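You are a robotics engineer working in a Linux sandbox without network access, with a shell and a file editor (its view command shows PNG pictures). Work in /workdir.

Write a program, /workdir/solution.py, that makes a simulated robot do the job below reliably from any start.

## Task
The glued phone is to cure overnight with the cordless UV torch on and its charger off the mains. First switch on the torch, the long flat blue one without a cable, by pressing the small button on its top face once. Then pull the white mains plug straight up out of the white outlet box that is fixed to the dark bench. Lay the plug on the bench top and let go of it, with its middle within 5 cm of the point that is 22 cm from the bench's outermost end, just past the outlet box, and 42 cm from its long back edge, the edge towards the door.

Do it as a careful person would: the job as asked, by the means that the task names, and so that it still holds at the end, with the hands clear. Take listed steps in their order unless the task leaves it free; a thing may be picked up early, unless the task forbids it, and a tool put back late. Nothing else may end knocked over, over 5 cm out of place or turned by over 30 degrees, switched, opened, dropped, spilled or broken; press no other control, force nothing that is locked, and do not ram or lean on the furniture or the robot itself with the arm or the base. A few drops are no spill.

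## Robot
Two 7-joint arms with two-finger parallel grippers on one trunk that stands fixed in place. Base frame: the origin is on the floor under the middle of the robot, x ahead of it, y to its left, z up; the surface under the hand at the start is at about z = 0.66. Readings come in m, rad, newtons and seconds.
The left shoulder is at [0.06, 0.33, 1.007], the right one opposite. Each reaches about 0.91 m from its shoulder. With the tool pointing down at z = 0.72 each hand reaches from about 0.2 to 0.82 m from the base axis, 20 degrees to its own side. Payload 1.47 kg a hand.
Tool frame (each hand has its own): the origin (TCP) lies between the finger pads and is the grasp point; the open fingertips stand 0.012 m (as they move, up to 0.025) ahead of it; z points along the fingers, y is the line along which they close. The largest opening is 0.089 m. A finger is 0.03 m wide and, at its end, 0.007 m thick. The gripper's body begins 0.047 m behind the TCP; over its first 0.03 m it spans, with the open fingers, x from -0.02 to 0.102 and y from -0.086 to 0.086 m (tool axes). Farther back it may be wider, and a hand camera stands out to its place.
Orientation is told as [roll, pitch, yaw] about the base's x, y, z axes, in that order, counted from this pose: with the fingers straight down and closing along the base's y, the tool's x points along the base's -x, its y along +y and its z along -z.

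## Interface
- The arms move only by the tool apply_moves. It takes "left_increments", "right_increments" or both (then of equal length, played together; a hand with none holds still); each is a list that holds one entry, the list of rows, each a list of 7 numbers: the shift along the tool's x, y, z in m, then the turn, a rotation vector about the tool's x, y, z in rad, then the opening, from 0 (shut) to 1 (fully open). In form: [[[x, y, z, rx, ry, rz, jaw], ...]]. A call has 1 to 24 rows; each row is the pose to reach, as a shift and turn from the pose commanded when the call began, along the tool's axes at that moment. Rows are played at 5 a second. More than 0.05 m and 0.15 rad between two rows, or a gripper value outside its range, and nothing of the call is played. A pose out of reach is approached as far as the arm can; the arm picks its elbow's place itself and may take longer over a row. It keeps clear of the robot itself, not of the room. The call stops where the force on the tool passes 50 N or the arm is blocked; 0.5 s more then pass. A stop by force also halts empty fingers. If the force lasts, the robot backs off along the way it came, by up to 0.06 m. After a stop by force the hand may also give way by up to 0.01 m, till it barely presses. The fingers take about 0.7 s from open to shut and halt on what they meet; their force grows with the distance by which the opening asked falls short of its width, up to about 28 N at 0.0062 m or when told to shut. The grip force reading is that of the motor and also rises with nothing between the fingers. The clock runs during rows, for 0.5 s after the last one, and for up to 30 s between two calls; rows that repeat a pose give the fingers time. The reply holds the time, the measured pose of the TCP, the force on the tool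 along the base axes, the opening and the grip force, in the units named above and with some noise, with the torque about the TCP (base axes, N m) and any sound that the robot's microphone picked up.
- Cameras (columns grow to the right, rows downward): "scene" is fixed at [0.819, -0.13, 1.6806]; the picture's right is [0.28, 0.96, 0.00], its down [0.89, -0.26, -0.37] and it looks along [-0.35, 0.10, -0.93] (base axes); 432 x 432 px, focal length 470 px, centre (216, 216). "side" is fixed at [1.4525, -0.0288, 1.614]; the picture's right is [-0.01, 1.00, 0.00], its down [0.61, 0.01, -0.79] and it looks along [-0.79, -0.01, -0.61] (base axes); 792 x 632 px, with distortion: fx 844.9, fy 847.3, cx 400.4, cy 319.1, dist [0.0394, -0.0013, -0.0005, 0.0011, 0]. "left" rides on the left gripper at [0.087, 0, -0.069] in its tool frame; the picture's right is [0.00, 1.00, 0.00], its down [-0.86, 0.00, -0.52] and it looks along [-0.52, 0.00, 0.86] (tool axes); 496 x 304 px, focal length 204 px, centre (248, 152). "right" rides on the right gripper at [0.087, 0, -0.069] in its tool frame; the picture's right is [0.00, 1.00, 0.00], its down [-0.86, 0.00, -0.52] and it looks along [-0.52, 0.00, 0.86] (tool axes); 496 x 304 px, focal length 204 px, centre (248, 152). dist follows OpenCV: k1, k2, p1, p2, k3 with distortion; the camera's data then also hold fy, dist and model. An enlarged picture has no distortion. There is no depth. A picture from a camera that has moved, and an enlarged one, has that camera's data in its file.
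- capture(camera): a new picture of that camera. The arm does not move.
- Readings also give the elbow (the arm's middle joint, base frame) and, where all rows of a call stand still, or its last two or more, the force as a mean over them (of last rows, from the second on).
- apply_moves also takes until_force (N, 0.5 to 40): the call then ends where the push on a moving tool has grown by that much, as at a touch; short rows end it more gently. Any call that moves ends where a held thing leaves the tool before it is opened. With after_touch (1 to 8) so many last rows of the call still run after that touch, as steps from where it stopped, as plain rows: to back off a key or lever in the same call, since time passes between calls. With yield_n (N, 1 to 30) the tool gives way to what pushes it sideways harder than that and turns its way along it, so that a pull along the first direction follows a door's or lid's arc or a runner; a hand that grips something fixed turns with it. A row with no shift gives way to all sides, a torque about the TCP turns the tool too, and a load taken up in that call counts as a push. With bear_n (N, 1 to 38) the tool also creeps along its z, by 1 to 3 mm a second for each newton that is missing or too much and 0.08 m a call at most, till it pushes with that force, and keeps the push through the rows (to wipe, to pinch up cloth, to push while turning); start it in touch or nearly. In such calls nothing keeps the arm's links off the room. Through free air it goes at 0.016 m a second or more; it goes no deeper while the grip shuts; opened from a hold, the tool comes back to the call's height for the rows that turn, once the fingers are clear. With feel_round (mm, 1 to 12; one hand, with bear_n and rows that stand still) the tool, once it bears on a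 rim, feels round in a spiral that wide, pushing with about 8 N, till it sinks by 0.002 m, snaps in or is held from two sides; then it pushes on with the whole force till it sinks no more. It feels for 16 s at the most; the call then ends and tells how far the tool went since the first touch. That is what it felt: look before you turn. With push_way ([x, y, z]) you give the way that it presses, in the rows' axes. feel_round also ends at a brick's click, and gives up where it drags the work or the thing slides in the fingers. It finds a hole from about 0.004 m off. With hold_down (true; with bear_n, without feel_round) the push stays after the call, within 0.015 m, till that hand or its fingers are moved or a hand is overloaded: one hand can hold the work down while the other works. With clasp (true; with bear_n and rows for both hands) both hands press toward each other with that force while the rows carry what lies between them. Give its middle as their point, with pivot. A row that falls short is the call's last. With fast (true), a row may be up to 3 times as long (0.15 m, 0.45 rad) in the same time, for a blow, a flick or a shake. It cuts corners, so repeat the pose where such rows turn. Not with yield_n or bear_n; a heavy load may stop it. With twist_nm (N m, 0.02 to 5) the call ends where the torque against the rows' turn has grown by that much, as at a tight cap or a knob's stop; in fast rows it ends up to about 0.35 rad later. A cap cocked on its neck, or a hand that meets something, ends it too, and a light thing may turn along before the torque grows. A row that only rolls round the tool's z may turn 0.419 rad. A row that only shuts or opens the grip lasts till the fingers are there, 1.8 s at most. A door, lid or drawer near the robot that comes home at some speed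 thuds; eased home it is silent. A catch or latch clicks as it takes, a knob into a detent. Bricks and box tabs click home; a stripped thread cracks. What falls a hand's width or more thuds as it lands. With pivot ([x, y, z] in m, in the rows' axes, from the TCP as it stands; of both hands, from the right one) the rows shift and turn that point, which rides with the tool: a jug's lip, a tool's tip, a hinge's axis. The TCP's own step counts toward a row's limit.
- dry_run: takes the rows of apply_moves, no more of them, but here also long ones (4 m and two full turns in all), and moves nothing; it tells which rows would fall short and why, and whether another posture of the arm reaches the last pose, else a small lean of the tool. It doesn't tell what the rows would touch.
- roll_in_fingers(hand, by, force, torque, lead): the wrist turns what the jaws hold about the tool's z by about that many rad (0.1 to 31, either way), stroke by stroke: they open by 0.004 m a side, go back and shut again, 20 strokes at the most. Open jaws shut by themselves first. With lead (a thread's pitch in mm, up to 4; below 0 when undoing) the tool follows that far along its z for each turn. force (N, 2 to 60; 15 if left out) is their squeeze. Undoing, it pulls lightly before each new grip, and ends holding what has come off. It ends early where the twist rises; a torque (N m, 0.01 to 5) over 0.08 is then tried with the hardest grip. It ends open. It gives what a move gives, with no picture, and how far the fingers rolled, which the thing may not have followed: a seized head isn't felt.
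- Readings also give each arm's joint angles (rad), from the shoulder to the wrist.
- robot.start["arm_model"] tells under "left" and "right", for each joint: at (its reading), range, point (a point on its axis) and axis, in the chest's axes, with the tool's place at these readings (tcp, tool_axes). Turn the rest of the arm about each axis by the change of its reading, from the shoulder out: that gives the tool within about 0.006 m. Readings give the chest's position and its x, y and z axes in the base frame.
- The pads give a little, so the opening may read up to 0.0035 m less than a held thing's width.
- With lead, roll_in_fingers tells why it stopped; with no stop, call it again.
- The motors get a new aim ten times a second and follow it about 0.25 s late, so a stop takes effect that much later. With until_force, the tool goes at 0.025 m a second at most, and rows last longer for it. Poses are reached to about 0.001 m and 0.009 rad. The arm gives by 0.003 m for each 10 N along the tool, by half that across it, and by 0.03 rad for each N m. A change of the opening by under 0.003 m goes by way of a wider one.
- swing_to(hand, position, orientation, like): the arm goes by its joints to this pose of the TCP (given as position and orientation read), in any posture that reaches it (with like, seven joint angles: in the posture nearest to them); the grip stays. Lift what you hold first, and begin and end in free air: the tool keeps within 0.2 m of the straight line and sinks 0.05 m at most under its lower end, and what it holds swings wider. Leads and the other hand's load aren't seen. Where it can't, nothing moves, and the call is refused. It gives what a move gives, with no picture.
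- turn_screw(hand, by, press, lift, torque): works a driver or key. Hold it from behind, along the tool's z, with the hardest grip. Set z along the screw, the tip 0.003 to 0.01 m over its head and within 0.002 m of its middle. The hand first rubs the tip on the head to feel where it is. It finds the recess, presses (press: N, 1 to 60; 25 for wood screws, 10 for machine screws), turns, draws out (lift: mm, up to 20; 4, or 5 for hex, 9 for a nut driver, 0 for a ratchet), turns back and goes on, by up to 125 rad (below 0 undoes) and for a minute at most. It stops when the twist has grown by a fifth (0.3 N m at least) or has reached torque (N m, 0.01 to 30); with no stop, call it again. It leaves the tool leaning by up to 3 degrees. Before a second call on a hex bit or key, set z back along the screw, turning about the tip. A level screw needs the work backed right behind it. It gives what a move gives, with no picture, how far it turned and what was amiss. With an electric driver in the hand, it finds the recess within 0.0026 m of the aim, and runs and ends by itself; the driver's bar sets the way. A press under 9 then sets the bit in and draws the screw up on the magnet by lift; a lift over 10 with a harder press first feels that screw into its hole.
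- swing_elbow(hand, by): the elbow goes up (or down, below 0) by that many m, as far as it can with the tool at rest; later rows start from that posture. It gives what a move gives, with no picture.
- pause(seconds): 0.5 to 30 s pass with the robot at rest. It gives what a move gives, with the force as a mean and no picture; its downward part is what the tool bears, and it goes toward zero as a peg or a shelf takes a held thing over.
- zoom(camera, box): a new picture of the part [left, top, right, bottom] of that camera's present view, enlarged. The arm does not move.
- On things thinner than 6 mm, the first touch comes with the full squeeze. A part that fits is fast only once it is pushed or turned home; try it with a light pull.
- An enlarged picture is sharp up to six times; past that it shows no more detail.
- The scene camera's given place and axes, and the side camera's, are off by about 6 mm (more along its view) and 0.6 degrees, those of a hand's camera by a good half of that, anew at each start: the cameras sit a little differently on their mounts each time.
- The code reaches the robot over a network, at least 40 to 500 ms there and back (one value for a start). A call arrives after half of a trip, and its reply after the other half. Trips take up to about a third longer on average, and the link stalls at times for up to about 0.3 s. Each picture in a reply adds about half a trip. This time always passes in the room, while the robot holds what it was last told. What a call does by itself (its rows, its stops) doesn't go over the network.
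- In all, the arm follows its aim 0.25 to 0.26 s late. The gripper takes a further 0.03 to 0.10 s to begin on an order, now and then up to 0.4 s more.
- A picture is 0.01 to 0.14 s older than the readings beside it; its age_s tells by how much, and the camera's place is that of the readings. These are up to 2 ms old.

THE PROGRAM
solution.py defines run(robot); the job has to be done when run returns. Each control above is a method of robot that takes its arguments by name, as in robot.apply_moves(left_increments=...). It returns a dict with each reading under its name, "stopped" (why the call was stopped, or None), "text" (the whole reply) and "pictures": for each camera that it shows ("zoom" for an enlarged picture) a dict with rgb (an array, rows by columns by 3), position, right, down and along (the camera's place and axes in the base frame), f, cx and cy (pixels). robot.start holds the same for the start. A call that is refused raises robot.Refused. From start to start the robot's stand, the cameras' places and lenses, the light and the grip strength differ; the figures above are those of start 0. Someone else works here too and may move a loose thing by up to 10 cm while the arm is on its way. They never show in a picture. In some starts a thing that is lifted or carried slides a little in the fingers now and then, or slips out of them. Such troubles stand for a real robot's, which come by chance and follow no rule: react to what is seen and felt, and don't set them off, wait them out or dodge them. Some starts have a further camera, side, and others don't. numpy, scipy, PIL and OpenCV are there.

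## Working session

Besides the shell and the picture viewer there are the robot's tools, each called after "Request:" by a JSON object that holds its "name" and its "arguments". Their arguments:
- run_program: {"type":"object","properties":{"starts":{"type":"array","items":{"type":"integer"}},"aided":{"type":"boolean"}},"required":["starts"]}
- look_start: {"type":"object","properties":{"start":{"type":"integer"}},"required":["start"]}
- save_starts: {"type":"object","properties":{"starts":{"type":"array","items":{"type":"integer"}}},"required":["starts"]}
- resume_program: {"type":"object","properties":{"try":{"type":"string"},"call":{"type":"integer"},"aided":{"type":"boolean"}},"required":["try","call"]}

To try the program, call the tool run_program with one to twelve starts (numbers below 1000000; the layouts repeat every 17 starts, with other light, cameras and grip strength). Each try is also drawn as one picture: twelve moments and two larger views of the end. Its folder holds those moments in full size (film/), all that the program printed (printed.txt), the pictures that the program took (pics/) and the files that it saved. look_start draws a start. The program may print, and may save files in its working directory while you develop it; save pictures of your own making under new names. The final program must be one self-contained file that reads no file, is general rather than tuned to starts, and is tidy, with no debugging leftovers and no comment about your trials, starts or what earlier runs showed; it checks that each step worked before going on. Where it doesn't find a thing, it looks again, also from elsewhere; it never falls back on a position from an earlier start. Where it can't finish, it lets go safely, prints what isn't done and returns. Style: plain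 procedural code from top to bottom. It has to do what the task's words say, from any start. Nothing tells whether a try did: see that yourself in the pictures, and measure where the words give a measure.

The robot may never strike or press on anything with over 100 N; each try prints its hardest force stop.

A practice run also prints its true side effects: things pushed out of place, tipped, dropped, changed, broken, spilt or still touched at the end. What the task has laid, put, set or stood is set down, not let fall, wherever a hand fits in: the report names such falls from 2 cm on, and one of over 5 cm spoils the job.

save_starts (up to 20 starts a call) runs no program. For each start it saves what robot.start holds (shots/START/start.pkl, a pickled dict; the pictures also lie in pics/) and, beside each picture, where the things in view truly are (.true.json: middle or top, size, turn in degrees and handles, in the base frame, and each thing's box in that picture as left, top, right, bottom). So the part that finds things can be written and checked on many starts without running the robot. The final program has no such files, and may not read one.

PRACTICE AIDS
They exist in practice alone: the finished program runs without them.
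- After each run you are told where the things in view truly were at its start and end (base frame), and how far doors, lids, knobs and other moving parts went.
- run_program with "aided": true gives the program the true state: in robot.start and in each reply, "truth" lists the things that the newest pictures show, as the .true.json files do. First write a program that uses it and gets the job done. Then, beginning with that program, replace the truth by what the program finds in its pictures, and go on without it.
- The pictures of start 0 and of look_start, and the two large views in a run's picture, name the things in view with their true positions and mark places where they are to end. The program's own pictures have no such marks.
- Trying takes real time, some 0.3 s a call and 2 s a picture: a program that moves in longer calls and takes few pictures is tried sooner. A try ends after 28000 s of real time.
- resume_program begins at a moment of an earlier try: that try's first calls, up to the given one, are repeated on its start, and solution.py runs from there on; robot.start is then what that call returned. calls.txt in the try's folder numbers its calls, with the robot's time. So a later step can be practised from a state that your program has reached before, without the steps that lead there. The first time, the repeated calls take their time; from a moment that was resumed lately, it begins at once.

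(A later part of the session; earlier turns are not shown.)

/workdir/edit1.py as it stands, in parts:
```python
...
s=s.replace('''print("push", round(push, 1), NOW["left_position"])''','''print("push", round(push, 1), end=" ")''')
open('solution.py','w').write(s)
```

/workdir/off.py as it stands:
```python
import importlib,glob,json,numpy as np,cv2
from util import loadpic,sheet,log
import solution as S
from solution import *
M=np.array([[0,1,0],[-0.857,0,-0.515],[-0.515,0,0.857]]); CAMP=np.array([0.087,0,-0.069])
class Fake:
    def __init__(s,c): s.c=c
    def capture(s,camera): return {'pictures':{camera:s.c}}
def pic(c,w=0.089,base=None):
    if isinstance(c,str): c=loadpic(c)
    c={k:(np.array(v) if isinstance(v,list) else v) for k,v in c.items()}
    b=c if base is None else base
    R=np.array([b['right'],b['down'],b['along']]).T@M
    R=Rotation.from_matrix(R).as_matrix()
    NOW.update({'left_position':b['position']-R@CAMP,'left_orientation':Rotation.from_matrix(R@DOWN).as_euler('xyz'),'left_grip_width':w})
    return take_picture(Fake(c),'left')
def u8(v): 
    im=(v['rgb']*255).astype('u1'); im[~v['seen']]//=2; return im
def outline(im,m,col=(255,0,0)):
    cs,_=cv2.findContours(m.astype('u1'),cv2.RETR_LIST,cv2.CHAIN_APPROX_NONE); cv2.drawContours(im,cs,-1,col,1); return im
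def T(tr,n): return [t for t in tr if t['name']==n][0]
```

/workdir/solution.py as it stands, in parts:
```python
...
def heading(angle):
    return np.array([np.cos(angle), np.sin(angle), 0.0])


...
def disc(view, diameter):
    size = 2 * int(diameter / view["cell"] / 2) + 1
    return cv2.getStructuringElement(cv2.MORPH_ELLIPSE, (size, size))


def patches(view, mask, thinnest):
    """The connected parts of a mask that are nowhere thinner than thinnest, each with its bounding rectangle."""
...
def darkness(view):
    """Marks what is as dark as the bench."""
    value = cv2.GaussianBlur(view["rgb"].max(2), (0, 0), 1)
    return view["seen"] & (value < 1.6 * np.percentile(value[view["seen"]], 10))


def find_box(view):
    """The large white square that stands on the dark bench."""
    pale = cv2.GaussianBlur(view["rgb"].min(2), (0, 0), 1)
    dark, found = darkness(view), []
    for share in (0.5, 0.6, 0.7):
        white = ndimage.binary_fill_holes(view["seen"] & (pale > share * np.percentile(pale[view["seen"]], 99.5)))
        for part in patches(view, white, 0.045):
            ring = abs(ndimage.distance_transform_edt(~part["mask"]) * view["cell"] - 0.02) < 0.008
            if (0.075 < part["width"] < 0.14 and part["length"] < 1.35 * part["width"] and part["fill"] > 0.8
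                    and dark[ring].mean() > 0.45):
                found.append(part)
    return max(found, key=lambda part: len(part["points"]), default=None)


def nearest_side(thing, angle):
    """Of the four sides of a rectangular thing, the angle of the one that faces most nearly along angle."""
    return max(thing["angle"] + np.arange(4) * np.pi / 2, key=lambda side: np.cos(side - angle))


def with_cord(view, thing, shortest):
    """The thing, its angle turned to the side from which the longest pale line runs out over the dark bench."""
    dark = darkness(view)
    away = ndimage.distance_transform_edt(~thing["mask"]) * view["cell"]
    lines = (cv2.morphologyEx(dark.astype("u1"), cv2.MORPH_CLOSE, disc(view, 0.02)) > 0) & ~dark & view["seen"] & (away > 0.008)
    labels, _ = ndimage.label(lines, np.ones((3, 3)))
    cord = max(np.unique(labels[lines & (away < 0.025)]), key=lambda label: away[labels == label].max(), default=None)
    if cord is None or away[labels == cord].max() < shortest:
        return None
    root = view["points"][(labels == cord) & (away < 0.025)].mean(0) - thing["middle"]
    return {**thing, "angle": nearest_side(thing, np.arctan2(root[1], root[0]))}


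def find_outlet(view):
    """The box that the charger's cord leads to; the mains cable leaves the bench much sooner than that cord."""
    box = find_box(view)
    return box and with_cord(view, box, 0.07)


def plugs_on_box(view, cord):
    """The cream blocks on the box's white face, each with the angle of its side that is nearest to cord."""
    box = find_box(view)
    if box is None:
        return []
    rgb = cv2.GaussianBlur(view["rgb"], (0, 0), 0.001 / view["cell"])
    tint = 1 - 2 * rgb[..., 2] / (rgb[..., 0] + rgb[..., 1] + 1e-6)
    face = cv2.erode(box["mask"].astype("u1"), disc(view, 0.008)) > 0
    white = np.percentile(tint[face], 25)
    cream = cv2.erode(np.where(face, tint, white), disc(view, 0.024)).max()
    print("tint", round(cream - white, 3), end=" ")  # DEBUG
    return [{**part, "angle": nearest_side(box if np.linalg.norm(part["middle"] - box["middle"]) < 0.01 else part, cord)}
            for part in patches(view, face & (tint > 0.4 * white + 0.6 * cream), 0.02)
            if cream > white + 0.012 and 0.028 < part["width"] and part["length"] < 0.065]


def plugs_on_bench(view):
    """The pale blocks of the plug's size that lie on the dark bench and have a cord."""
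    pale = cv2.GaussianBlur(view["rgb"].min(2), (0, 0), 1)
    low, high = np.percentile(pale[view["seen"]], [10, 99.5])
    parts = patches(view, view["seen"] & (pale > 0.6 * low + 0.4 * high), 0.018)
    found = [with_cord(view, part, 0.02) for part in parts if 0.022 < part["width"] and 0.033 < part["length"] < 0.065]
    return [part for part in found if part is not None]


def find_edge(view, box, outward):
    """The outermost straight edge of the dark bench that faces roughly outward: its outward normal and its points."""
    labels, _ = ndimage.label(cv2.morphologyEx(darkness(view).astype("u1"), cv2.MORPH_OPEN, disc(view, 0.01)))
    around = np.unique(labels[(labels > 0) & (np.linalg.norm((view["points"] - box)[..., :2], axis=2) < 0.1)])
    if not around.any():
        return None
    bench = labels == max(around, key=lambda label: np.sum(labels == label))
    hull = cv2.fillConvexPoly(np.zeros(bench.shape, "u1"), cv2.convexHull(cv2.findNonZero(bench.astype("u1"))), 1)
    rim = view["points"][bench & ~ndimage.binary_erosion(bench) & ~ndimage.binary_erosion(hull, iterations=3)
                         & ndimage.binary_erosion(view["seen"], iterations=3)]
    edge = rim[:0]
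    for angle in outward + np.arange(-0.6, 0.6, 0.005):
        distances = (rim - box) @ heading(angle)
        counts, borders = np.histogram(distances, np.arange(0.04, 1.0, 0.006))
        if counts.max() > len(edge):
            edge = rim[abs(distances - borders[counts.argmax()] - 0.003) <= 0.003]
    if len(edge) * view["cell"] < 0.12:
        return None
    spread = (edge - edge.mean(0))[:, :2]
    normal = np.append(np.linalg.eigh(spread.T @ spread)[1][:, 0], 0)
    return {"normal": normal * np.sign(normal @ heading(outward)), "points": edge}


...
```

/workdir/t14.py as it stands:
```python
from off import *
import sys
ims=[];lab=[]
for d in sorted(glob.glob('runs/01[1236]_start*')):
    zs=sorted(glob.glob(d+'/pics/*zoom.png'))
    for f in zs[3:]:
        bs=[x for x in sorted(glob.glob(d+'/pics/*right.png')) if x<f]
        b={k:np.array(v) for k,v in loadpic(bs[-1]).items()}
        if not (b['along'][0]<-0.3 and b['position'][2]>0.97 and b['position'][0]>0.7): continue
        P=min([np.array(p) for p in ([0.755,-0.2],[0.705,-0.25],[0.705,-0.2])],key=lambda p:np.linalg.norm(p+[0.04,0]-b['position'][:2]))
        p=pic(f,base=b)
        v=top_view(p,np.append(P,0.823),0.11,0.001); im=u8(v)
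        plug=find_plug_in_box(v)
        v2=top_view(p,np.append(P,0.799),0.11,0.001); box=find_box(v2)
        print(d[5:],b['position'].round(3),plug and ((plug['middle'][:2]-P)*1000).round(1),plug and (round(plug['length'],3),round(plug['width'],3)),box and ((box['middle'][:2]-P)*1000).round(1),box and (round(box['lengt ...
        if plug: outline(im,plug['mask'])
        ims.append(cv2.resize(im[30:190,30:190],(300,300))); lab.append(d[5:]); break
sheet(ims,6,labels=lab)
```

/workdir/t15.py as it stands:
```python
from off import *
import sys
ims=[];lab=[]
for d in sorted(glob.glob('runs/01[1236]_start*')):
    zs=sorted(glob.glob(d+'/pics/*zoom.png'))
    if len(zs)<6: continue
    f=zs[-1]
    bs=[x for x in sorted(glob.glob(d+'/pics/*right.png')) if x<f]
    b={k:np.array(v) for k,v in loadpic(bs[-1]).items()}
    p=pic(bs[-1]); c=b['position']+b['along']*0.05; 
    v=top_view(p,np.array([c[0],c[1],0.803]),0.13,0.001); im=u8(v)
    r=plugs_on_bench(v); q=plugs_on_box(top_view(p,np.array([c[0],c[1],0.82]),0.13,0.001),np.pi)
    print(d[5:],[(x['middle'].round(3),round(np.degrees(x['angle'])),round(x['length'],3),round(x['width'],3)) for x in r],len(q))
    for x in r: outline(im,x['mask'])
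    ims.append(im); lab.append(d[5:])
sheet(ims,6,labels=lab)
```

View /workdir/pics/o.png

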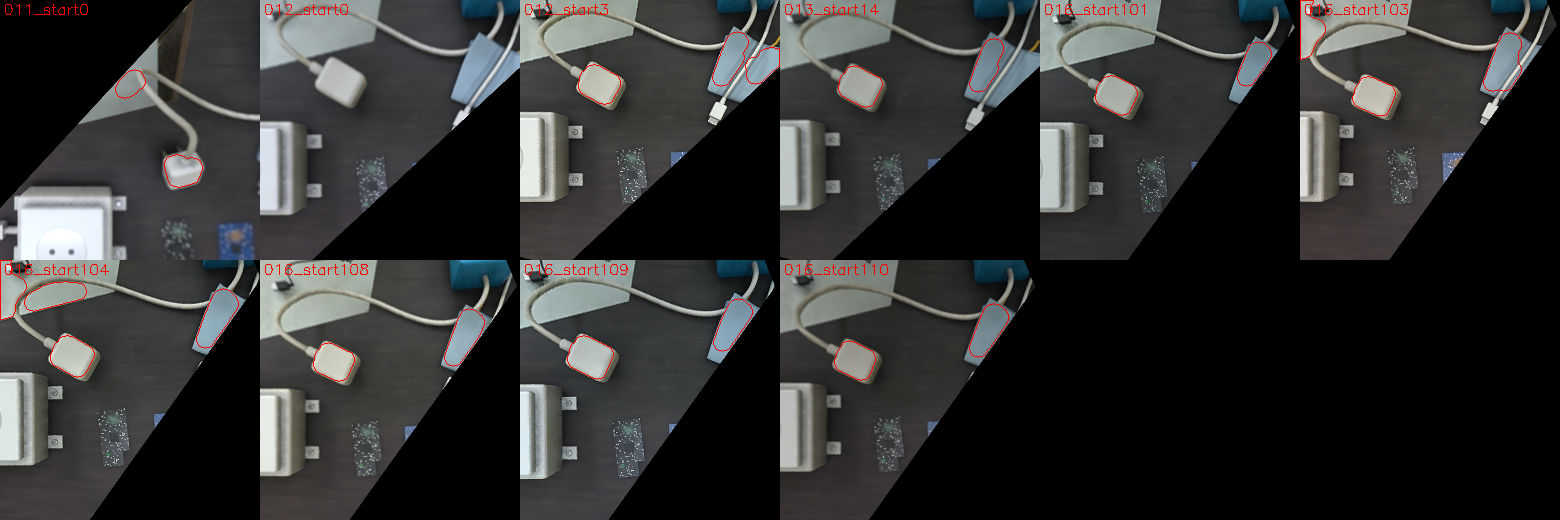

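```bash
cd /workdir; cat > edit2.py <<'E'
s=open('solution.py').read()
a=s.index('def plugs_on_bench'); b=s.index('def find_edge')
s=s[:a]+'''def plugs_on_bench(view):
    """The pale blocks of the plug's size on the dark bench, each with the angle of the side that its cord comes out of."""
    pale = cv2.GaussianBlur(view["rgb"].min(2), (0, 0), 1)
    low, high = np.percentile(pale[view["seen"]], [10, 99.5])
    found = []
    for share in (0.3, 0.45, 0.6):
        white = view["seen"] & (pale > low + share * (high - low))
        for part in patches(view, white, 0.018):
            offset = view["points"] - part["middle"]
            stubs = {side: white[(abs(offset @ heading(side) - 0.031) < 0.005) & (abs(offset @ heading(side + np.pi / 2)) < 0.01)].sum()
                     for side in part["angle"] + np.arange(4) * np.pi / 2}
            if 0.022 < part["width"] and 0.033 < part["length"] < 0.06 and dark_around(view, part, 0.014) > 0.55:
                found.append({**part, "angle": max(stubs, key=stubs.get)})
        if found:
            break
    return found


'''+s[b:]
a=s.index('def find_box'); b=s.index('def nearest_side')
s=s[:a]+'''def dark_around(view, part, distance):
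    """How much of a ring at that distance around a patch is as dark as the bench."""
    ring = abs(ndimage.distance_transform_edt(~part["mask"]) * view["cell"] - distance) < 0.4 * distance
    return darkness(view)[ring].mean()


def find_box(view):
    """The large white square that stands on the dark bench."""
    pale = cv2.GaussianBlur(view["rgb"].min(2), (0, 0), 1)
    found = []
    for share in (0.5, 0.6, 0.7):
        white = ndimage.binary_fill_holes(view["seen"] & (pale > share * np.percentile(pale[view["seen"]], 99.5)))
        found += [part for part in patches(view, white, 0.045)
                  if 0.075 < part["width"] < 0.14 and part["length"] < 1.35 * part["width"] and part["fill"] > 0.8
                  and dark_around(view, part, 0.02) > 0.45]
    return max(found, key=lambda part: len(part["points"]), default=None)


'''+s[b:]
a=s.index('def with_cord'); b=s.index('def plugs_on_box')
s=s[:a]+'''def find_outlet(view):
    """The box with the charger's cord, the longest pale line on the bench; its angle is the side that the cord crosses."""
    box = find_box(view)
    if box is None:
        return None
    dark = darkness(view)
    away = ndimage.distance_transform_edt(~box["mask"]) * view["cell"]
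    lines = (cv2.morphologyEx(dark.astype("u1"), cv2.MORPH_CLOSE, disc(view, 0.02)) > 0) & ~dark & view["seen"] & (away > 0.008)
    labels, _ = ndimage.label(lines, np.ones((3, 3)))
    cord = max(np.unique(labels[lines & (away < 0.025)]), key=lambda label: away[labels == label].max(), default=None)
    if cord is None or away[labels == cord].max() < 0.07:
        return None
    root = view["points"][(labels == cord) & (away < 0.025)].mean(0) - box["middle"]
    return {**box, "angle": nearest_side(box, np.arctan2(root[1], root[0]))}


'''+s[b:]
open('solution.py','w').write(s)
E
python edit2.py; python t15.py; sed -i 's/plug=find_plug_in_box(v)/plug=(plugs_on_box(v,np.pi)+[None])[0]; print(len(plugs_on_bench(v)),end=" ")/' t14.py; cp pics/o.png pics/o1.png; python t14.py | cut -c1-90
```

```text
tint 0.019 011_start0 [(array([ 0.672, -0.079,  0.803]), 105, 0.041, 0.036)] 1
012_start0 [(array([ 0.667, -0.096,  0.803]), 240, 0.047, 0.038)] 0
012_start3 [(array([ 0.683, -0.095,  0.803]), 241, 0.043, 0.035)] 0
013_start14 [(array([ 0.626, -0.143,  0.803]), 243, 0.044, 0.036)] 0
016_start101 [(array([ 0.628, -0.097,  0.803]), 243, 0.043, 0.035)] 0
016_start103 [(array([ 0.64 , -0.143,  0.803]), 246, 0.043, 0.036)] 0
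016_start104 [(array([ 0.637, -0.103,  0.803]), 240, 0.044, 0.036)] 0
016_start108 [(array([ 0.682, -0.093,  0.803]), 243, 0.042, 0.035)] 0
016_start109 [(array([ 0.629, -0.15 ,  0.803]), 243, 0.046, 0.037)] 0
016_start110 [(array([ 0.633, -0.094,  0.803]), 243, 0.043, 0.035)] 0
tint 0.047 0 013_start1 [ 0.742 -0.252  0.999] [ 2.  -0.5] (0.043, 0.038) [ 2.  -0.5] (0.0
tint 0.053 0 013_start10 [ 0.75  -0.249  0.992] [2.5 1.5] (0.042, 0.036) [2. 1.] (0.097, 0
tint 0.05 0 013_start12 [ 0.743 -0.249  0.991] [ 3. -1.] (0.041, 0.037) [ 3.5 -1. ] (0.095
tint 0.045 0 013_start13 [ 0.743 -0.198  0.999] [ 2. -1.] (0.043, 0.039) [ 2.  -1.5] (0.09
tint 0.049 0 013_start14 [ 0.748 -0.247  0.998] [ 0.5 -3. ] (0.042, 0.037) [ 0.  -3.5] (0.
tint 0.05 0 013_start15 [ 0.75  -0.204  0.993] [0.5 3. ] (0.044, 0.037) [0.5 2.5] (0.098, 
tint 0.046 0 013_start16 [ 0.746 -0.198  0.994] [ 3.5 -0.5] (0.042, 0.036) [ 3.5 -1. ] (0.
tint 0.047 0 013_start9 [ 0.794 -0.194  1.   ] [ 1. -5.] (0.043, 0.037) [ 1. -5.] (0.097, 
tint 0.045 0 016_start101 [ 0.749 -0.201  0.992] [1.5 2. ] (0.042, 0.037) [1.5 1. ] (0.097
tint 0.047 0 016_start103 [ 0.754 -0.248  0.996] [-2.  -0.5] (0.043, 0.036) [-2.  -0.5] (0
tint 0.046 0 016_start104 [ 0.749 -0.204  0.995] [0.  3.5] (0.043, 0.038) [0. 3.] (0.097, 
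tint 0.045 0 016_start108 [ 0.796 -0.195  0.99 ] [ 3. -1.] (0.041, 0.037) [ 2.5 -2. ] (0.0
tint 0.055 0 016_start109 [ 0.744 -0.249  1.   ] [0.  0.5] (0.043, 0.038) [ 0.5 -0.5] (0.1
tint 0.046 0 016_start110 [ 0.749 -0.201  0.993] [1.  1.5] (0.041, 0.036) [1.  1.5] (0.094
```

```bash
cd /workdir; sed -i 's/cream > white + 0.012/cream > white + 0.025/' solution.py; python -c "import solution"; cp solution.py v3.py
```

```text
(no output)
```

Request:
{"name": "run_program", "arguments": {"starts": [201,202,203,204,205,206,207,208,209,210,211,212]}}

```text
start 201: the program ran to its end; ended at 122 s after 71 calls; force stops 0; side effects: none; picture: runs/017_start201/film.png
truly, at the start (base frame, m): uv torch button middle [0.47, 0.123, 0.786], slid to -0.0 (shut 0.0, open 0.002); charger plug middle [0.705, -0.25, 0.802], turned -90.0 degrees; steel spudger middle [0.448, 0.041, 0.804], turned 121.0 degrees; red backing film middle [0.415, 0.16, 0.77], turned -90.0 degrees; dirty usb cable middle [0.404, 0.183, 0.771]; brown usb-c plug middle [0.445, 0.132, 0.769], turned -76.0 degrees; uv curing torch middle [0.485, 0.11, 0.776], turned -79.0 degrees; round opening pick middle [0.395, 0.15, 0.77], turned -90.0 degrees; rubber band middle [0.554, 0.139, 0.791], turned -101.0 degrees; smartphone middle [0.556, 0.155, 0.791], turned -99.0 degrees; flux tin middle [0.503, 0.254, 0.786], turned -90.0 degrees; contact eraser middle [0.516, 0.223, 0.773], turned -90.0 degrees; gold usb plug middle [0.426, 0.033, 0.78], turned -85.0 degrees; green screwdriver middle [0.447, 0.056, 0.765], turned -83.0 degrees; cleaning toothbrush middle [0.535, 0.246, 0.777], turned -73.0 degrees; blue bit holder middle [0.396, 0.061, 0.763], turned -71.0 degrees
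truly, at the end (base frame, m): uv torch button middle [0.47, 0.123, 0.786], slid to -0.0 (shut 0.0, open 0.002); charger plug middle [0.627, -0.14, 0.781], turned -21.0 degrees; charger cord middle [0.559, -0.108, 0.775]; dead board middle [0.73, -0.12, 0.761], turned -84.0 degrees; white usb-a plug middle [0.649, -0.012, 0.764], turned -117.0 degrees; donor board middle [0.73, -0.05, 0.761], turned -87.0 degrees; cleaning rag middle [0.598, 0.024, 0.764]; usb charger middle [0.481, 0.018, 0.781], turned -85.0 degrees; white usb plug middle [0.43, -0.008, 0.78], turned -85.0 degrees; wire offcut middle [0.561, 0.062, 0.762], turned -90.0 degrees; steel spudger middle [0.448, 0.041, 0.804], turned 121.0 degrees; wire offcut middle [0.594, 0.075, 0.764], turned -153.0 degrees; cream usb plug middle [0.428, 0.011, 0.78], turned -85.0 degrees; soldering iron middle [0.317, 0.263, 0.776], turned -23.0 degrees; flex strip middle [0.367, -0.051, 0.76], turned -90.0 degrees; sim holder middle [0.35, 0.374, 0.772], turned -83.0 degrees
truly, parts that move: uv torch button slides from 0 (shut) to 2 (open) mm: -0 at the start, -0 to 1.5 on the way, -0 at the end; tweezer leaf turns from 0 (shut) to 10 (open) degrees: -0 at the start, -0 to -0 on the way, -0 at the end
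push 4.2 targets [[0.622, -0.133, 0.756]]
tint 0.048 [([0.702, -0.251, 0.803], 180)]
down True 0.0365 0.8078
[([0.628, -0.14, 0.799], 248)]
Done: the torch is on, and the plug lies at its place on the bench.

start 202: the program ran to its end; ended at 133 s after 75 calls; force stops 0; side effects: none; picture: runs/017_start202/film.png
truly, at the start (base frame, m): uv torch button middle [0.47, 0.173, 0.786], slid to -0.0 (shut 0.0, open 0.002); charger plug middle [0.705, -0.2, 0.802], turned -90.0 degrees; steel spudger middle [0.448, 0.091, 0.804], turned 121.0 degrees; gold usb plug middle [0.426, 0.083, 0.78], turned -85.0 degrees; cream usb plug middle [0.428, 0.061, 0.78], turned -85.0 degrees; white usb plug middle [0.43, 0.042, 0.78], turned -85.0 degrees; glue tube middle [0.342, 0.088, 0.775], turned -93.0 degrees; blue bit holder middle [0.396, 0.111, 0.763], turned -71.0 degrees; usb charger middle [0.481, 0.068, 0.781], turned -85.0 degrees; black usb-c plug middle [0.361, 0.112, 0.763], turned -86.0 degrees; green screwdriver middle [0.447, 0.106, 0.765], turned -83.0 degrees; cable tag middle [0.345, 0.105, 0.762], turned -90.0 degrees; gold usb-c plug middle [0.338, 0.053, 0.763], turned -96.0 degrees; foil scrap middle [0.417, 0.07, 0.761], turned -90.0 degrees; uv curing torch middle [0.485, 0.16, 0.776], turned -79.0 degrees; charger cord middle [0.596, -0.067, 0.78]
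truly, at the end (base frame, m): uv torch button middle [0.47, 0.173, 0.786], slid to -0.0 (shut 0.0, open 0.002); charger plug middle [0.623, -0.096, 0.781], turned -24.0 degrees; charger cord middle [0.555, -0.059, 0.774]; dead board middle [0.73, -0.07, 0.761], turned -84.0 degrees; white usb-a plug middle [0.649, 0.038, 0.764], turned -117.0 degrees; donor board middle [0.73, 0.0, 0.761], turned -87.0 degrees; cleaning rag middle [0.598, 0.074, 0.764]; wire offcut middle [0.543, 0.076, 0.762], turned -90.0 degrees; usb charger middle [0.481, 0.068, 0.781], turned -85.0 degrees; white usb plug middle [0.43, 0.042, 0.78], turned -85.0 degrees; wire offcut middle [0.561, 0.112, 0.762], turned -90.0 degrees; steel spudger middle [0.448, 0.091, 0.804], turned 121.0 degrees; soldering iron middle [0.317, 0.313, 0.776], turned -23.0 degrees; wire offcut middle [0.594, 0.125, 0.764], turned -153.0 degrees; cream usb plug middle [0.428, 0.061, 0.78], turned -85.0 degrees; dirty usb cable middle [0.404, 0.233, 0.771]
truly, parts that move: uv torch button slides from 0 (shut) to 2 (open) mm: -0 at the start, -0 to 1.5 on the way, -0 at the end
push 4.4 targets [[0.626, -0.086, 0.752]]
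tint 0.048 [([0.708, -0.2, 0.815], 180)]
down True 0.036 0.8038
tint 0.007 [([0.626, -0.094, 0.795], 246)]
Done: the torch is on, and the plug lies at its place on the bench.

start 203: the program ran to its end; ended at 159 s after 76 calls; force stops 0; side effects: none; picture: runs/017_start203/film.png
truly, at the start (base frame, m): uv torch button middle [0.47, 0.173, 0.786], slid to -0.0 (shut 0.0, open 0.002); charger plug middle [0.705, -0.2, 0.802], turned -90.0 degrees; steel spudger middle [0.448, 0.091, 0.804], turned 121.0 degrees; gold usb plug middle [0.426, 0.083, 0.78], turned -85.0 degrees; usb charger middle [0.481, 0.068, 0.781], turned -85.0 degrees; cream usb plug middle [0.428, 0.061, 0.78], turned -85.0 degrees; uv curing torch middle [0.485, 0.16, 0.776], turned -79.0 degrees; white usb plug middle [0.43, 0.042, 0.78], turned -85.0 degrees; green screwdriver middle [0.447, 0.106, 0.765], turned -83.0 degrees; brown usb-c plug middle [0.445, 0.182, 0.769], turned -76.0 degrees; rubber band middle [0.554, 0.189, 0.791], turned -101.0 degrees; blue bit holder middle [0.396, 0.111, 0.763], turned -71.0 degrees; smartphone middle [0.556, 0.205, 0.791], turned -99.0 degrees; foil scrap middle [0.417, 0.07, 0.761], turned -90.0 degrees; red backing film middle [0.415, 0.21, 0.77], turned -90.0 degrees; round opening pick middle [0.395, 0.2, 0.77], turned -90.0 degrees
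truly, at the end (base frame, m): uv torch button middle [0.47, 0.173, 0.786], slid to -0.0 (shut 0.0, open 0.002); charger plug middle [0.63, -0.096, 0.781], turned -23.0 degrees; charger cord middle [0.559, -0.059, 0.774]; dead board middle [0.73, -0.07, 0.761], turned -84.0 degrees; white usb-a plug middle [0.649, 0.038, 0.764], turned -117.0 degrees; donor board middle [0.73, 0.0, 0.761], turned -87.0 degrees; cleaning rag middle [0.598, 0.074, 0.764]; wire offcut middle [0.543, 0.076, 0.762], turned -90.0 degrees; usb charger middle [0.481, 0.068, 0.781], turned -85.0 degrees; white usb plug middle [0.43, 0.042, 0.78], turned -85.0 degrees; wire offcut middle [0.561, 0.112, 0.762], turned -90.0 degrees; soldering iron middle [0.317, 0.313, 0.776], turned -23.0 degrees; wire offcut middle [0.594, 0.125, 0.764], turned -153.0 degrees; steel spudger middle [0.448, 0.091, 0.804], turned 121.0 degrees; cream usb plug middle [0.428, 0.061, 0.78], turned -85.0 degrees; dirty usb cable middle [0.404, 0.233, 0.771]
truly, parts that move: uv torch button slides from 0 (shut) to 2 (open) mm: -0 at the start, -0 to 1.5 on the way, -0 at the end
push 3.7 targets [[0.632, -0.088, 0.757]]
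tint 0.049 [([0.705, -0.199, 0.814], 178)]
down True 0.0358 0.8036
tint 0.007 [([0.63, -0.095, 0.8], 247)]
Done: the torch is on, and the plug lies at its place on the bench.

start 204: the program ran to its end; ended at 175 s after 82 calls; force stops 0; side effects: none; picture: runs/017_start204/film.png
truly, at the start (base frame, m): uv torch button middle [0.52, 0.173, 0.786], slid to -0.0 (shut 0.0, open 0.002); charger plug middle [0.755, -0.2, 0.802], turned -90.0 degrees; steel spudger middle [0.498, 0.091, 0.804], turned 121.0 degrees; round opening pick middle [0.445, 0.2, 0.77], turned -90.0 degrees; red backing film middle [0.465, 0.21, 0.77], turned -90.0 degrees; gold usb plug middle [0.476, 0.083, 0.78], turned -85.0 degrees; dirty usb cable middle [0.454, 0.233, 0.771]; brown usb-c plug middle [0.495, 0.182, 0.769], turned -76.0 degrees; glue tube middle [0.392, 0.088, 0.775], turned -93.0 degrees; uv curing torch middle [0.535, 0.16, 0.776], turned -79.0 degrees; blue bit holder middle [0.446, 0.111, 0.763], turned -71.0 degrees; black usb-c plug middle [0.411, 0.112, 0.763], turned -86.0 degrees; cream usb plug middle [0.478, 0.061, 0.78], turned -85.0 degrees; green screwdriver middle [0.497, 0.106, 0.765], turned -83.0 degrees; white usb plug middle [0.48, 0.042, 0.78], turned -85.0 degrees; usb charger middle [0.531, 0.068, 0.781], turned -85.0 degrees
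truly, at the end (base frame, m): uv torch button middle [0.52, 0.172, 0.786], slid to -0.0 (shut 0.0, open 0.002); charger plug middle [0.692, -0.097, 0.781], turned -24.0 degrees; charger cord middle [0.615, -0.06, 0.774]; dead board middle [0.78, -0.07, 0.761], turned -84.0 degrees; white usb-a plug middle [0.699, 0.038, 0.764], turned -117.0 degrees; donor board middle [0.78, 0.0, 0.761], turned -87.0 degrees; cleaning rag middle [0.648, 0.074, 0.764]; wire offcut middle [0.593, 0.076, 0.762], turned -90.0 degrees; usb charger middle [0.531, 0.068, 0.781], turned -85.0 degrees; soldering iron middle [0.367, 0.313, 0.776], turned -23.0 degrees; white usb plug middle [0.48, 0.042, 0.78], turned -85.0 degrees; wire offcut middle [0.611, 0.112, 0.762], turned -90.0 degrees; wire offcut middle [0.644, 0.125, 0.764], turned -153.0 degrees; steel spudger middle [0.498, 0.091, 0.804], turned 121.0 degrees; cream usb plug middle [0.478, 0.061, 0.78], turned -85.0 degrees; phone cell middle [0.79, 0.11, 0.763], turned -94.0 degrees
truly, parts that move: uv torch button slides from 0 (shut) to 2 (open) mm: -0 at the start, -0 to 1.5 on the way, -0 at the end; tweezer leaf turns from 0 (shut) to 10 (open) degrees: -0 at the start, -0 to -0 on the way, -0 at the end
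push 4.9 targets [[0.692, -0.088, 0.756]]
tint 0.049 [([0.755, -0.198, 0.822], 180)]
down True 0.0361 0.8045
tint 0.01 [([0.69, -0.097, 0.799], 246)]
Done: the torch is on, and the plug lies at its place on the bench.

start 205: the program ran to its end; ended at 152 s after 80 calls; force stops 0; side effects: none; picture: runs/017_start205/film.png
truly, at the start (base frame, m): uv torch button middle [0.47, 0.123, 0.786], slid to -0.0 (shut 0.0, open 0.002); charger plug middle [0.705, -0.25, 0.802], turned -90.0 degrees; steel spudger middle [0.448, 0.041, 0.804], turned 121.0 degrees; gold usb plug middle [0.426, 0.033, 0.78], turned -85.0 degrees; cream usb plug middle [0.428, 0.011, 0.78], turned -85.0 degrees; glue tube middle [0.342, 0.038, 0.775], turned -93.0 degrees; white usb plug middle [0.43, -0.008, 0.78], turned -85.0 degrees; usb charger middle [0.481, 0.018, 0.781], turned -85.0 degrees; blue bit holder middle [0.396, 0.061, 0.763], turned -71.0 degrees; green screwdriver middle [0.447, 0.056, 0.765], turned -83.0 degrees; black usb-c plug middle [0.361, 0.062, 0.763], turned -86.0 degrees; uv curing torch middle [0.485, 0.11, 0.776], turned -79.0 degrees; round opening pick middle [0.395, 0.15, 0.77], turned -90.0 degrees; cable tag middle [0.345, 0.055, 0.762], turned -90.0 degrees; brown usb-c plug middle [0.445, 0.132, 0.769], turned -76.0 degrees; red backing film middle [0.415, 0.16, 0.77], turned -90.0 degrees
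truly, at the end (base frame, m): uv torch button middle [0.471, 0.123, 0.786], slid to -0.0 (shut 0.0, open 0.002); charger plug middle [0.628, -0.149, 0.781], turned -27.0 degrees; charger cord middle [0.556, -0.109, 0.775]; dead board middle [0.73, -0.12, 0.761], turned -84.0 degrees; white usb-a plug middle [0.649, -0.012, 0.764], turned -117.0 degrees; donor board middle [0.73, -0.05, 0.761], turned -87.0 degrees; cleaning rag middle [0.598, 0.024, 0.764]; wire offcut middle [0.543, 0.026, 0.762], turned -90.0 degrees; usb charger middle [0.481, 0.018, 0.781], turned -85.0 degrees; white usb plug middle [0.43, -0.008, 0.78], turned -85.0 degrees; wire offcut middle [0.561, 0.062, 0.762], turned -90.0 degrees; steel spudger middle [0.448, 0.041, 0.804], turned 121.0 degrees; cream usb plug middle [0.428, 0.011, 0.78], turned -85.0 degrees; soldering iron middle [0.317, 0.263, 0.776], turned -23.0 degrees; wire offcut middle [0.594, 0.075, 0.764], turned -153.0 degrees; shield can middle [0.374, 0.366, 0.772], turned -83.0 degrees
truly, parts that move: uv torch button slides from 0 (shut) to 2 (open) mm: -0 at the start, -0 to 1.5 on the way, -0 at the end; tweezer leaf turns from 0 (shut) to 10 (open) degrees: -0 at the start, -0 to -0 on the way, -0 at the end
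push 4.9 targets [[0.624, -0.134, 0.763]]
tint 0.051 [([0.706, -0.252, 0.817], 180)]
down True 0.036 0.8058
tint 0.02 [([0.632, -0.148, 0.806], 243)]
Done: the torch is on, and the plug lies at its place on the bench.

start 206: the program ran to its end; ended at 132 s after 78 calls; force stops 0; side effects: none; picture: runs/017_start206/film.png
truly, at the start (base frame, m): uv torch button middle [0.47, 0.173, 0.786], slid to -0.0 (shut 0.0, open 0.002); charger plug middle [0.705, -0.2, 0.802], turned -90.0 degrees; steel spudger middle [0.448, 0.091, 0.804], turned 121.0 degrees; gold usb plug middle [0.426, 0.083, 0.78], turned -85.0 degrees; uv curing torch middle [0.485, 0.16, 0.776], turned -79.0 degrees; usb charger middle [0.481, 0.068, 0.781], turned -85.0 degrees; cream usb plug middle [0.428, 0.061, 0.78], turned -85.0 degrees; brown usb-c plug middle [0.445, 0.182, 0.769], turned -76.0 degrees; green screwdriver middle [0.447, 0.106, 0.765], turned -83.0 degrees; white usb plug middle [0.43, 0.042, 0.78], turned -85.0 degrees; rubber band middle [0.554, 0.189, 0.791], turned -101.0 degrees; blue bit holder middle [0.396, 0.111, 0.763], turned -71.0 degrees; red backing film middle [0.415, 0.21, 0.77], turned -90.0 degrees; round opening pick middle [0.395, 0.2, 0.77], turned -90.0 degrees; smartphone middle [0.556, 0.205, 0.791], turned -99.0 degrees; foil scrap middle [0.417, 0.07, 0.761], turned -90.0 degrees
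truly, at the end (base frame, m): uv torch button middle [0.47, 0.173, 0.786], slid to -0.0 (shut 0.0, open 0.002); charger plug middle [0.642, -0.097, 0.781], turned -26.0 degrees; charger cord middle [0.564, -0.06, 0.775]; dead board middle [0.73, -0.07, 0.761], turned -84.0 degrees; white usb-a plug middle [0.649, 0.038, 0.764], turned -117.0 degrees; donor board middle [0.73, 0.0, 0.761], turned -87.0 degrees; cleaning rag middle [0.598, 0.074, 0.764]; wire offcut middle [0.543, 0.076, 0.762], turned -90.0 degrees; usb charger middle [0.481, 0.068, 0.781], turned -85.0 degrees; soldering iron middle [0.317, 0.313, 0.776], turned -23.0 degrees; white usb plug middle [0.43, 0.042, 0.78], turned -85.0 degrees; wire offcut middle [0.561, 0.112, 0.762], turned -90.0 degrees; wire offcut middle [0.594, 0.125, 0.764], turned -153.0 degrees; steel spudger middle [0.448, 0.091, 0.804], turned 121.0 degrees; cream usb plug middle [0.428, 0.061, 0.78], turned -85.0 degrees; dirty usb cable middle [0.404, 0.233, 0.771]
truly, parts that move: uv torch button slides from 0 (shut) to 2 (open) mm: -0 at the start, -0 to 1.5 on the way, -0 at the end
push 4.8 targets [[0.639, -0.089, 0.752]]
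tint 0.049 [([0.702, -0.2, 0.815], 180)]
down True 0.0359 0.804
tint 0.011 [([0.641, -0.1, 0.795], 243)]
Done: the torch is on, and the plug lies at its place on the bench.

start 207: the program ran to its end; ended at 157 s after 77 calls; force stops 0; side effects: none; picture: runs/017_start207/film.png
truly, at the start (base frame, m): uv torch button middle [0.52, 0.173, 0.786], slid to -0.0 (shut 0.0, open 0.002); charger plug middle [0.755, -0.2, 0.802], turned -90.0 degrees; steel spudger middle [0.498, 0.091, 0.804], turned 121.0 degrees; glue tube middle [0.392, 0.088, 0.775], turned -93.0 degrees; glue cap middle [0.334, 0.091, 0.767], turned -93.0 degrees; cable tag middle [0.395, 0.105, 0.762], turned -90.0 degrees; black usb-c plug middle [0.411, 0.112, 0.763], turned -86.0 degrees; gold usb plug middle [0.476, 0.083, 0.78], turned -85.0 degrees; round opening pick middle [0.445, 0.2, 0.77], turned -90.0 degrees; blue bit holder middle [0.446, 0.111, 0.763], turned -71.0 degrees; gold usb-c plug middle [0.388, 0.053, 0.763], turned -96.0 degrees; cream usb plug middle [0.478, 0.061, 0.78], turned -85.0 degrees; red backing film middle [0.465, 0.21, 0.77], turned -90.0 degrees; white usb plug middle [0.48, 0.042, 0.78], turned -85.0 degrees; green screwdriver middle [0.497, 0.106, 0.765], turned -83.0 degrees; dirty usb cable middle [0.454, 0.233, 0.771]
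truly, at the end (base frame, m): uv torch button middle [0.52, 0.173, 0.786], slid to -0.0 (shut 0.0, open 0.002); charger plug middle [0.675, -0.094, 0.781], turned -23.0 degrees; charger cord middle [0.607, -0.059, 0.774]; dead board middle [0.78, -0.07, 0.761], turned -84.0 degrees; white usb-a plug middle [0.699, 0.038, 0.764], turned -117.0 degrees; donor board middle [0.78, 0.0, 0.761], turned -87.0 degrees; cleaning rag middle [0.648, 0.074, 0.764]; wire offcut middle [0.593, 0.076, 0.762], turned -90.0 degrees; usb charger middle [0.531, 0.068, 0.781], turned -85.0 degrees; white usb plug middle [0.48, 0.042, 0.78], turned -85.0 degrees; soldering iron middle [0.367, 0.313, 0.776], turned -23.0 degrees; wire offcut middle [0.611, 0.112, 0.762], turned -90.0 degrees; steel spudger middle [0.498, 0.091, 0.804], turned 121.0 degrees; cream usb plug middle [0.478, 0.061, 0.78], turned -85.0 degrees; wire offcut middle [0.644, 0.124, 0.764], turned -153.0 degrees; flex strip middle [0.417, -0.002, 0.76], turned -90.0 degrees
truly, parts that move: uv torch button slides from 0 (shut) to 2 (open) mm: -0 at the start, -0 to 1.5 on the way, -0 at the end; tweezer leaf turns from 0 (shut) to 10 (open) degrees: -0 at the start, -0 to -0 on the way, -0 at the end
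push 4.6 targets [[0.676, -0.087, 0.756]]
tint 0.05 [([0.757, -0.2, 0.823], 182)]
down True 0.0358 0.804
tint 0.007 [([0.677, -0.092, 0.799], 246)]
Done: the torch is on, and the plug lies at its place on the bench.

start 208: the program ran to its end; ended at 138 s after 81 calls; force stops 0; side effects: none; picture: runs/017_start208/film.png
truly, at the start (base frame, m): uv torch button middle [0.47, 0.123, 0.786], slid to -0.0 (shut 0.0, open 0.002); charger plug middle [0.705, -0.25, 0.802], turned -90.0 degrees; steel spudger middle [0.448, 0.041, 0.804], turned 121.0 degrees; uv curing torch middle [0.485, 0.11, 0.776], turned -79.0 degrees; brown usb-c plug middle [0.445, 0.132, 0.769], turned -76.0 degrees; red backing film middle [0.415, 0.16, 0.77], turned -90.0 degrees; rubber band middle [0.554, 0.139, 0.791], turned -101.0 degrees; smartphone middle [0.556, 0.155, 0.791], turned -99.0 degrees; round opening pick middle [0.395, 0.15, 0.77], turned -90.0 degrees; dirty usb cable middle [0.404, 0.183, 0.771]; gold usb plug middle [0.426, 0.033, 0.78], turned -85.0 degrees; flux tin middle [0.503, 0.254, 0.786], turned -90.0 degrees; usb charger middle [0.481, 0.018, 0.781], turned -85.0 degrees; contact eraser middle [0.516, 0.224, 0.773], turned -90.0 degrees; green screwdriver middle [0.447, 0.056, 0.765], turned -83.0 degrees; cream usb plug middle [0.428, 0.011, 0.78], turned -85.0 degrees
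truly, at the end (base frame, m): uv torch button middle [0.47, 0.12, 0.786], slid to -0.0 (shut 0.0, open 0.002); charger plug middle [0.636, -0.155, 0.781], turned -29.0 degrees; charger cord middle [0.56, -0.11, 0.775]; dead board middle [0.73, -0.12, 0.761], turned -84.0 degrees; white usb-a plug middle [0.649, -0.012, 0.764], turned -117.0 degrees; donor board middle [0.73, -0.05, 0.761], turned -87.0 degrees; cleaning rag middle [0.598, 0.024, 0.764]; wire offcut middle [0.543, 0.026, 0.762], turned -90.0 degrees; usb charger middle [0.481, 0.018, 0.781], turned -85.0 degrees; white usb plug middle [0.43, -0.008, 0.78], turned -85.0 degrees; soldering iron middle [0.317, 0.263, 0.776], turned -23.0 degrees; wire offcut middle [0.561, 0.062, 0.762], turned -90.0 degrees; wire offcut middle [0.594, 0.075, 0.764], turned -153.0 degrees; steel spudger middle [0.448, 0.041, 0.804], turned 121.0 degrees; shield can middle [0.374, 0.366, 0.772], turned -83.0 degrees; cream usb plug middle [0.428, 0.011, 0.78], turned -85.0 degrees
truly, parts that move: uv torch button slides from 0 (shut) to 2 (open) mm: -0 at the start, -0 to 1.5 on the way, -0 at the end; tweezer leaf turns from 0 (shut) to 10 (open) degrees: -0 at the start, -0 to -0 on the way, -0 at the end
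push 5.4 targets [[0.632, -0.142, 0.758]]
tint 0.047 [([0.706, -0.246, 0.816], 181)]
down True 0.036 0.8042
tint 0.004 [([0.633, -0.152, 0.801], 242)]
Done: the torch is on, and the plug lies at its place on the bench.

start 209: the program ran to its end; ended at 137 s after 82 calls; force stops 0; side effects: none; picture: runs/017_start209/film.png
truly, at the start (base frame, m): uv torch button middle [0.47, 0.173, 0.786], slid to -0.0 (shut 0.0, open 0.002); charger plug middle [0.705, -0.2, 0.802], turned -90.0 degrees; steel spudger middle [0.448, 0.091, 0.804], turned 121.0 degrees; uv curing torch middle [0.485, 0.16, 0.776], turned -79.0 degrees; brown usb-c plug middle [0.445, 0.182, 0.769], turned -76.0 degrees; gold usb plug middle [0.426, 0.083, 0.78], turned -85.0 degrees; red backing film middle [0.415, 0.21, 0.77], turned -90.0 degrees; round opening pick middle [0.395, 0.2, 0.77], turned -90.0 degrees; rubber band middle [0.554, 0.189, 0.791], turned -101.0 degrees; dirty usb cable middle [0.404, 0.233, 0.771]; smartphone middle [0.556, 0.205, 0.791], turned -99.0 degrees; cream usb plug middle [0.428, 0.061, 0.78], turned -85.0 degrees; usb charger middle [0.481, 0.068, 0.781], turned -85.0 degrees; green screwdriver middle [0.447, 0.106, 0.765], turned -83.0 degrees; blue bit holder middle [0.396, 0.111, 0.763], turned -71.0 degrees; white usb plug middle [0.43, 0.042, 0.78], turned -85.0 degrees
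truly, at the end (base frame, m): uv torch button middle [0.47, 0.172, 0.786], slid to -0.0 (shut 0.0, open 0.002); charger plug middle [0.633, -0.091, 0.781], turned -23.0 degrees; charger cord middle [0.561, -0.058, 0.775]; dead board middle [0.73, -0.07, 0.761], turned -84.0 degrees; white usb-a plug middle [0.649, 0.038, 0.764], turned -117.0 degrees; donor board middle [0.73, 0.0, 0.761], turned -87.0 degrees; cleaning rag middle [0.598, 0.074, 0.764]; wire offcut middle [0.543, 0.076, 0.762], turned -90.0 degrees; usb charger middle [0.481, 0.068, 0.781], turned -85.0 degrees; white usb plug middle [0.43, 0.042, 0.78], turned -85.0 degrees; wire offcut middle [0.561, 0.112, 0.762], turned -90.0 degrees; soldering iron middle [0.317, 0.313, 0.776], turned -23.0 degrees; wire offcut middle [0.594, 0.125, 0.764], turned -153.0 degrees; steel spudger middle [0.448, 0.091, 0.804], turned 121.0 degrees; cream usb plug middle [0.428, 0.061, 0.78], turned -85.0 degrees; dirty usb cable middle [0.404, 0.233, 0.771]
truly, parts that move: uv torch button slides from 0 (shut) to 2 (open) mm: -0 at the start, -0 to 1.5 on the way, -0 at the end
push 3.0 targets [[0.632, -0.084, 0.754]]
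tint 0.048 [([0.702, -0.202, 0.813], 180)]
down True 0.0362 0.808
[([0.634, -0.094, 0.797], 247)]
Done: the torch is on, and the plug lies at its place on the bench.

start 210: the program ran to its end; ended at 143 s after 79 calls; force stops 0; side effects: none; picture: runs/017_start210/film.png
truly, at the start (base frame, m): uv torch button middle [0.52, 0.173, 0.786], slid to -0.0 (shut 0.0, open 0.002); charger plug middle [0.755, -0.2, 0.802], turned -90.0 degrees; steel spudger middle [0.498, 0.091, 0.804], turned 121.0 degrees; gold usb plug middle [0.476, 0.083, 0.78], turned -85.0 degrees; cream usb plug middle [0.478, 0.061, 0.78], turned -85.0 degrees; white usb plug middle [0.48, 0.042, 0.78], turned -85.0 degrees; glue tube middle [0.392, 0.088, 0.775], turned -93.0 degrees; usb charger middle [0.531, 0.068, 0.781], turned -85.0 degrees; green screwdriver middle [0.497, 0.106, 0.765], turned -83.0 degrees; blue bit holder middle [0.446, 0.111, 0.763], turned -71.0 degrees; uv curing torch middle [0.535, 0.16, 0.776], turned -79.0 degrees; black usb-c plug middle [0.411, 0.112, 0.763], turned -86.0 degrees; round opening pick middle [0.445, 0.2, 0.77], turned -90.0 degrees; brown usb-c plug middle [0.495, 0.182, 0.769], turned -76.0 degrees; cable tag middle [0.395, 0.105, 0.762], turned -90.0 degrees; red backing film middle [0.465, 0.21, 0.77], turned -90.0 degrees
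truly, at the end (base frame, m): uv torch button middle [0.52, 0.173, 0.786], slid to -0.0 (shut 0.0, open 0.002); charger plug middle [0.691, -0.098, 0.781], turned -26.0 degrees; charger cord middle [0.614, -0.06, 0.775]; dead board middle [0.78, -0.07, 0.761], turned -84.0 degrees; white usb-a plug middle [0.699, 0.038, 0.764], turned -117.0 degrees; donor board middle [0.78, 0.0, 0.761], turned -87.0 degrees; cleaning rag middle [0.648, 0.074, 0.764]; wire offcut middle [0.593, 0.076, 0.762], turned -90.0 degrees; usb charger middle [0.531, 0.068, 0.781], turned -85.0 degrees; soldering iron middle [0.367, 0.313, 0.776], turned -23.0 degrees; white usb plug middle [0.48, 0.042, 0.78], turned -85.0 degrees; wire offcut middle [0.611, 0.112, 0.762], turned -90.0 degrees; wire offcut middle [0.644, 0.125, 0.764], turned -153.0 degrees; steel spudger middle [0.498, 0.091, 0.804], turned 121.0 degrees; cream usb plug middle [0.478, 0.061, 0.78], turned -85.0 degrees; phone cell middle [0.79, 0.11, 0.763], turned -94.0 degrees
truly, parts that move: uv torch button slides from 0 (shut) to 2 (open) mm: -0 at the start, -0 to 1.5 on the way, -0 at the end; tweezer leaf turns from 0 (shut) to 10 (open) degrees: -0 at the start, -0 to -0 on the way, -0 at the end
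push 5.0 targets [[0.689, -0.091, 0.756]]
tint 0.05 [([0.752, -0.198, 0.818], 180)]
down True 0.0359 0.8039
tint 0.009 [([0.686, -0.1, 0.799], 243)]
Done: the torch is on, and the plug lies at its place on the bench.

start 211: the program ran to its end; ended at 178 s after 99 calls; force stops 0; side effects: none; picture: runs/017_start211/film.png
truly, at the start (base frame, m): uv torch button middle [0.47, 0.123, 0.786], slid to -0.0 (shut 0.0, open 0.002); charger plug middle [0.705, -0.25, 0.802], turned -90.0 degrees; steel spudger middle [0.448, 0.041, 0.804], turned 121.0 degrees; gold usb plug middle [0.426, 0.033, 0.78], turned -85.0 degrees; cream usb plug middle [0.428, 0.011, 0.78], turned -85.0 degrees; glue tube middle [0.342, 0.038, 0.775], turned -93.0 degrees; white usb plug middle [0.43, -0.008, 0.78], turned -85.0 degrees; usb charger middle [0.481, 0.018, 0.781], turned -85.0 degrees; blue bit holder middle [0.396, 0.061, 0.763], turned -71.0 degrees; green screwdriver middle [0.447, 0.056, 0.765], turned -83.0 degrees; black usb-c plug middle [0.361, 0.062, 0.763], turned -86.0 degrees; uv curing torch middle [0.485, 0.11, 0.776], turned -79.0 degrees; cable tag middle [0.345, 0.055, 0.762], turned -90.0 degrees; round opening pick middle [0.395, 0.15, 0.77], turned -90.0 degrees; brown usb-c plug middle [0.445, 0.132, 0.769], turned -76.0 degrees; red backing film middle [0.415, 0.16, 0.77], turned -90.0 degrees
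truly, at the end (base frame, m): uv torch button middle [0.469, 0.123, 0.786], slid to -0.0 (shut 0.0, open 0.002); charger plug middle [0.641, -0.148, 0.781], turned -26.0 degrees; charger cord middle [0.564, -0.109, 0.776]; dead board middle [0.73, -0.12, 0.761], turned -84.0 degrees; white usb-a plug middle [0.649, -0.012, 0.764], turned -117.0 degrees; donor board middle [0.73, -0.05, 0.761], turned -87.0 degrees; cleaning rag middle [0.598, 0.024, 0.764]; wire offcut middle [0.543, 0.026, 0.762], turned -90.0 degrees; usb charger middle [0.481, 0.018, 0.781], turned -85.0 degrees; white usb plug middle [0.43, -0.008, 0.78], turned -85.0 degrees; wire offcut middle [0.561, 0.062, 0.762], turned -90.0 degrees; soldering iron middle [0.317, 0.263, 0.776], turned -23.0 degrees; wire offcut middle [0.594, 0.075, 0.764], turned -153.0 degrees; steel spudger middle [0.448, 0.041, 0.804], turned 121.0 degrees; sim holder middle [0.35, 0.374, 0.772], turned -83.0 degrees; cream usb plug middle [0.428, 0.011, 0.78], turned -85.0 degrees
truly, parts that move: uv torch button slides from 0 (shut) to 2 (open) mm: -0 at the start, -0 to 1.5 on the way, -0 at the end
push 3.7 targets [[0.64, -0.141, 0.748]]
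tint 0.051 [([0.704, -0.25, 0.811], 180)]
down True 0.0361 0.8034
tint 0.006 [([0.678, -0.173, 0.791], 229)]
tint 0.006 [([0.677, -0.173, 0.791], 227)]
down True 0.036 0.8245
tint 0.006 [([0.641, -0.148, 0.791], 243)]
Done: the torch is on, and the plug lies at its place on the bench.

start 212: the program ran to its end; ended at 137 s after 82 calls; force stops 0; side effects: none; picture: runs/017_start212/film.png
truly, at the start (base frame, m): uv torch button middle [0.47, 0.173, 0.786], slid to -0.0 (shut 0.0, open 0.002); charger plug middle [0.705, -0.2, 0.802], turned -90.0 degrees; steel spudger middle [0.448, 0.091, 0.804], turned 121.0 degrees; uv curing torch middle [0.485, 0.16, 0.776], turned -79.0 degrees; gold usb plug middle [0.426, 0.083, 0.78], turned -85.0 degrees; brown usb-c plug middle [0.445, 0.182, 0.769], turned -76.0 degrees; red backing film middle [0.415, 0.21, 0.77], turned -90.0 degrees; round opening pick middle [0.395, 0.2, 0.77], turned -90.0 degrees; cream usb plug middle [0.428, 0.061, 0.78], turned -85.0 degrees; usb charger middle [0.481, 0.068, 0.781], turned -85.0 degrees; green screwdriver middle [0.447, 0.106, 0.765], turned -83.0 degrees; rubber band middle [0.554, 0.189, 0.791], turned -101.0 degrees; dirty usb cable middle [0.404, 0.233, 0.771]; blue bit holder middle [0.396, 0.111, 0.763], turned -71.0 degrees; smartphone middle [0.556, 0.205, 0.791], turned -99.0 degrees; white usb plug middle [0.43, 0.042, 0.78], turned -85.0 degrees
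truly, at the end (base frame, m): uv torch button middle [0.47, 0.173, 0.786], slid to -0.0 (shut 0.0, open 0.002); charger plug middle [0.622, -0.103, 0.781], turned -28.0 degrees; charger cord middle [0.553, -0.06, 0.775]; dead board middle [0.73, -0.07, 0.761], turned -84.0 degrees; white usb-a plug middle [0.649, 0.038, 0.764], turned -117.0 degrees; donor board middle [0.73, 0.0, 0.761], turned -87.0 degrees; cleaning rag middle [0.598, 0.074, 0.764]; wire offcut middle [0.543, 0.076, 0.762], turned -90.0 degrees; usb charger middle [0.481, 0.068, 0.781], turned -85.0 degrees; white usb plug middle [0.43, 0.042, 0.78], turned -85.0 degrees; steel spudger middle [0.448, 0.091, 0.804], turned 121.0 degrees; wire offcut middle [0.561, 0.112, 0.762], turned -90.0 degrees; cream usb plug middle [0.428, 0.061, 0.78], turned -85.0 degrees; soldering iron middle [0.317, 0.313, 0.776], turned -23.0 degrees; wire offcut middle [0.594, 0.125, 0.764], turned -153.0 degrees; flex strip middle [0.367, -0.001, 0.76], turned -90.0 degrees
truly, parts that move: uv torch button slides from 0 (shut) to 2 (open) mm: -0 at the start, -0 to 1.5 on the way, -0 at the end
push 3.1 targets [[0.621, -0.09, 0.76]]
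tint 0.051 [([0.709, -0.198, 0.817], 180)]
down True 0.0361 0.8033
tint 0.009 [([0.623, -0.097, 0.803], 241)]
Done: the torch is on, and the plug lies at its place on the bench.
```

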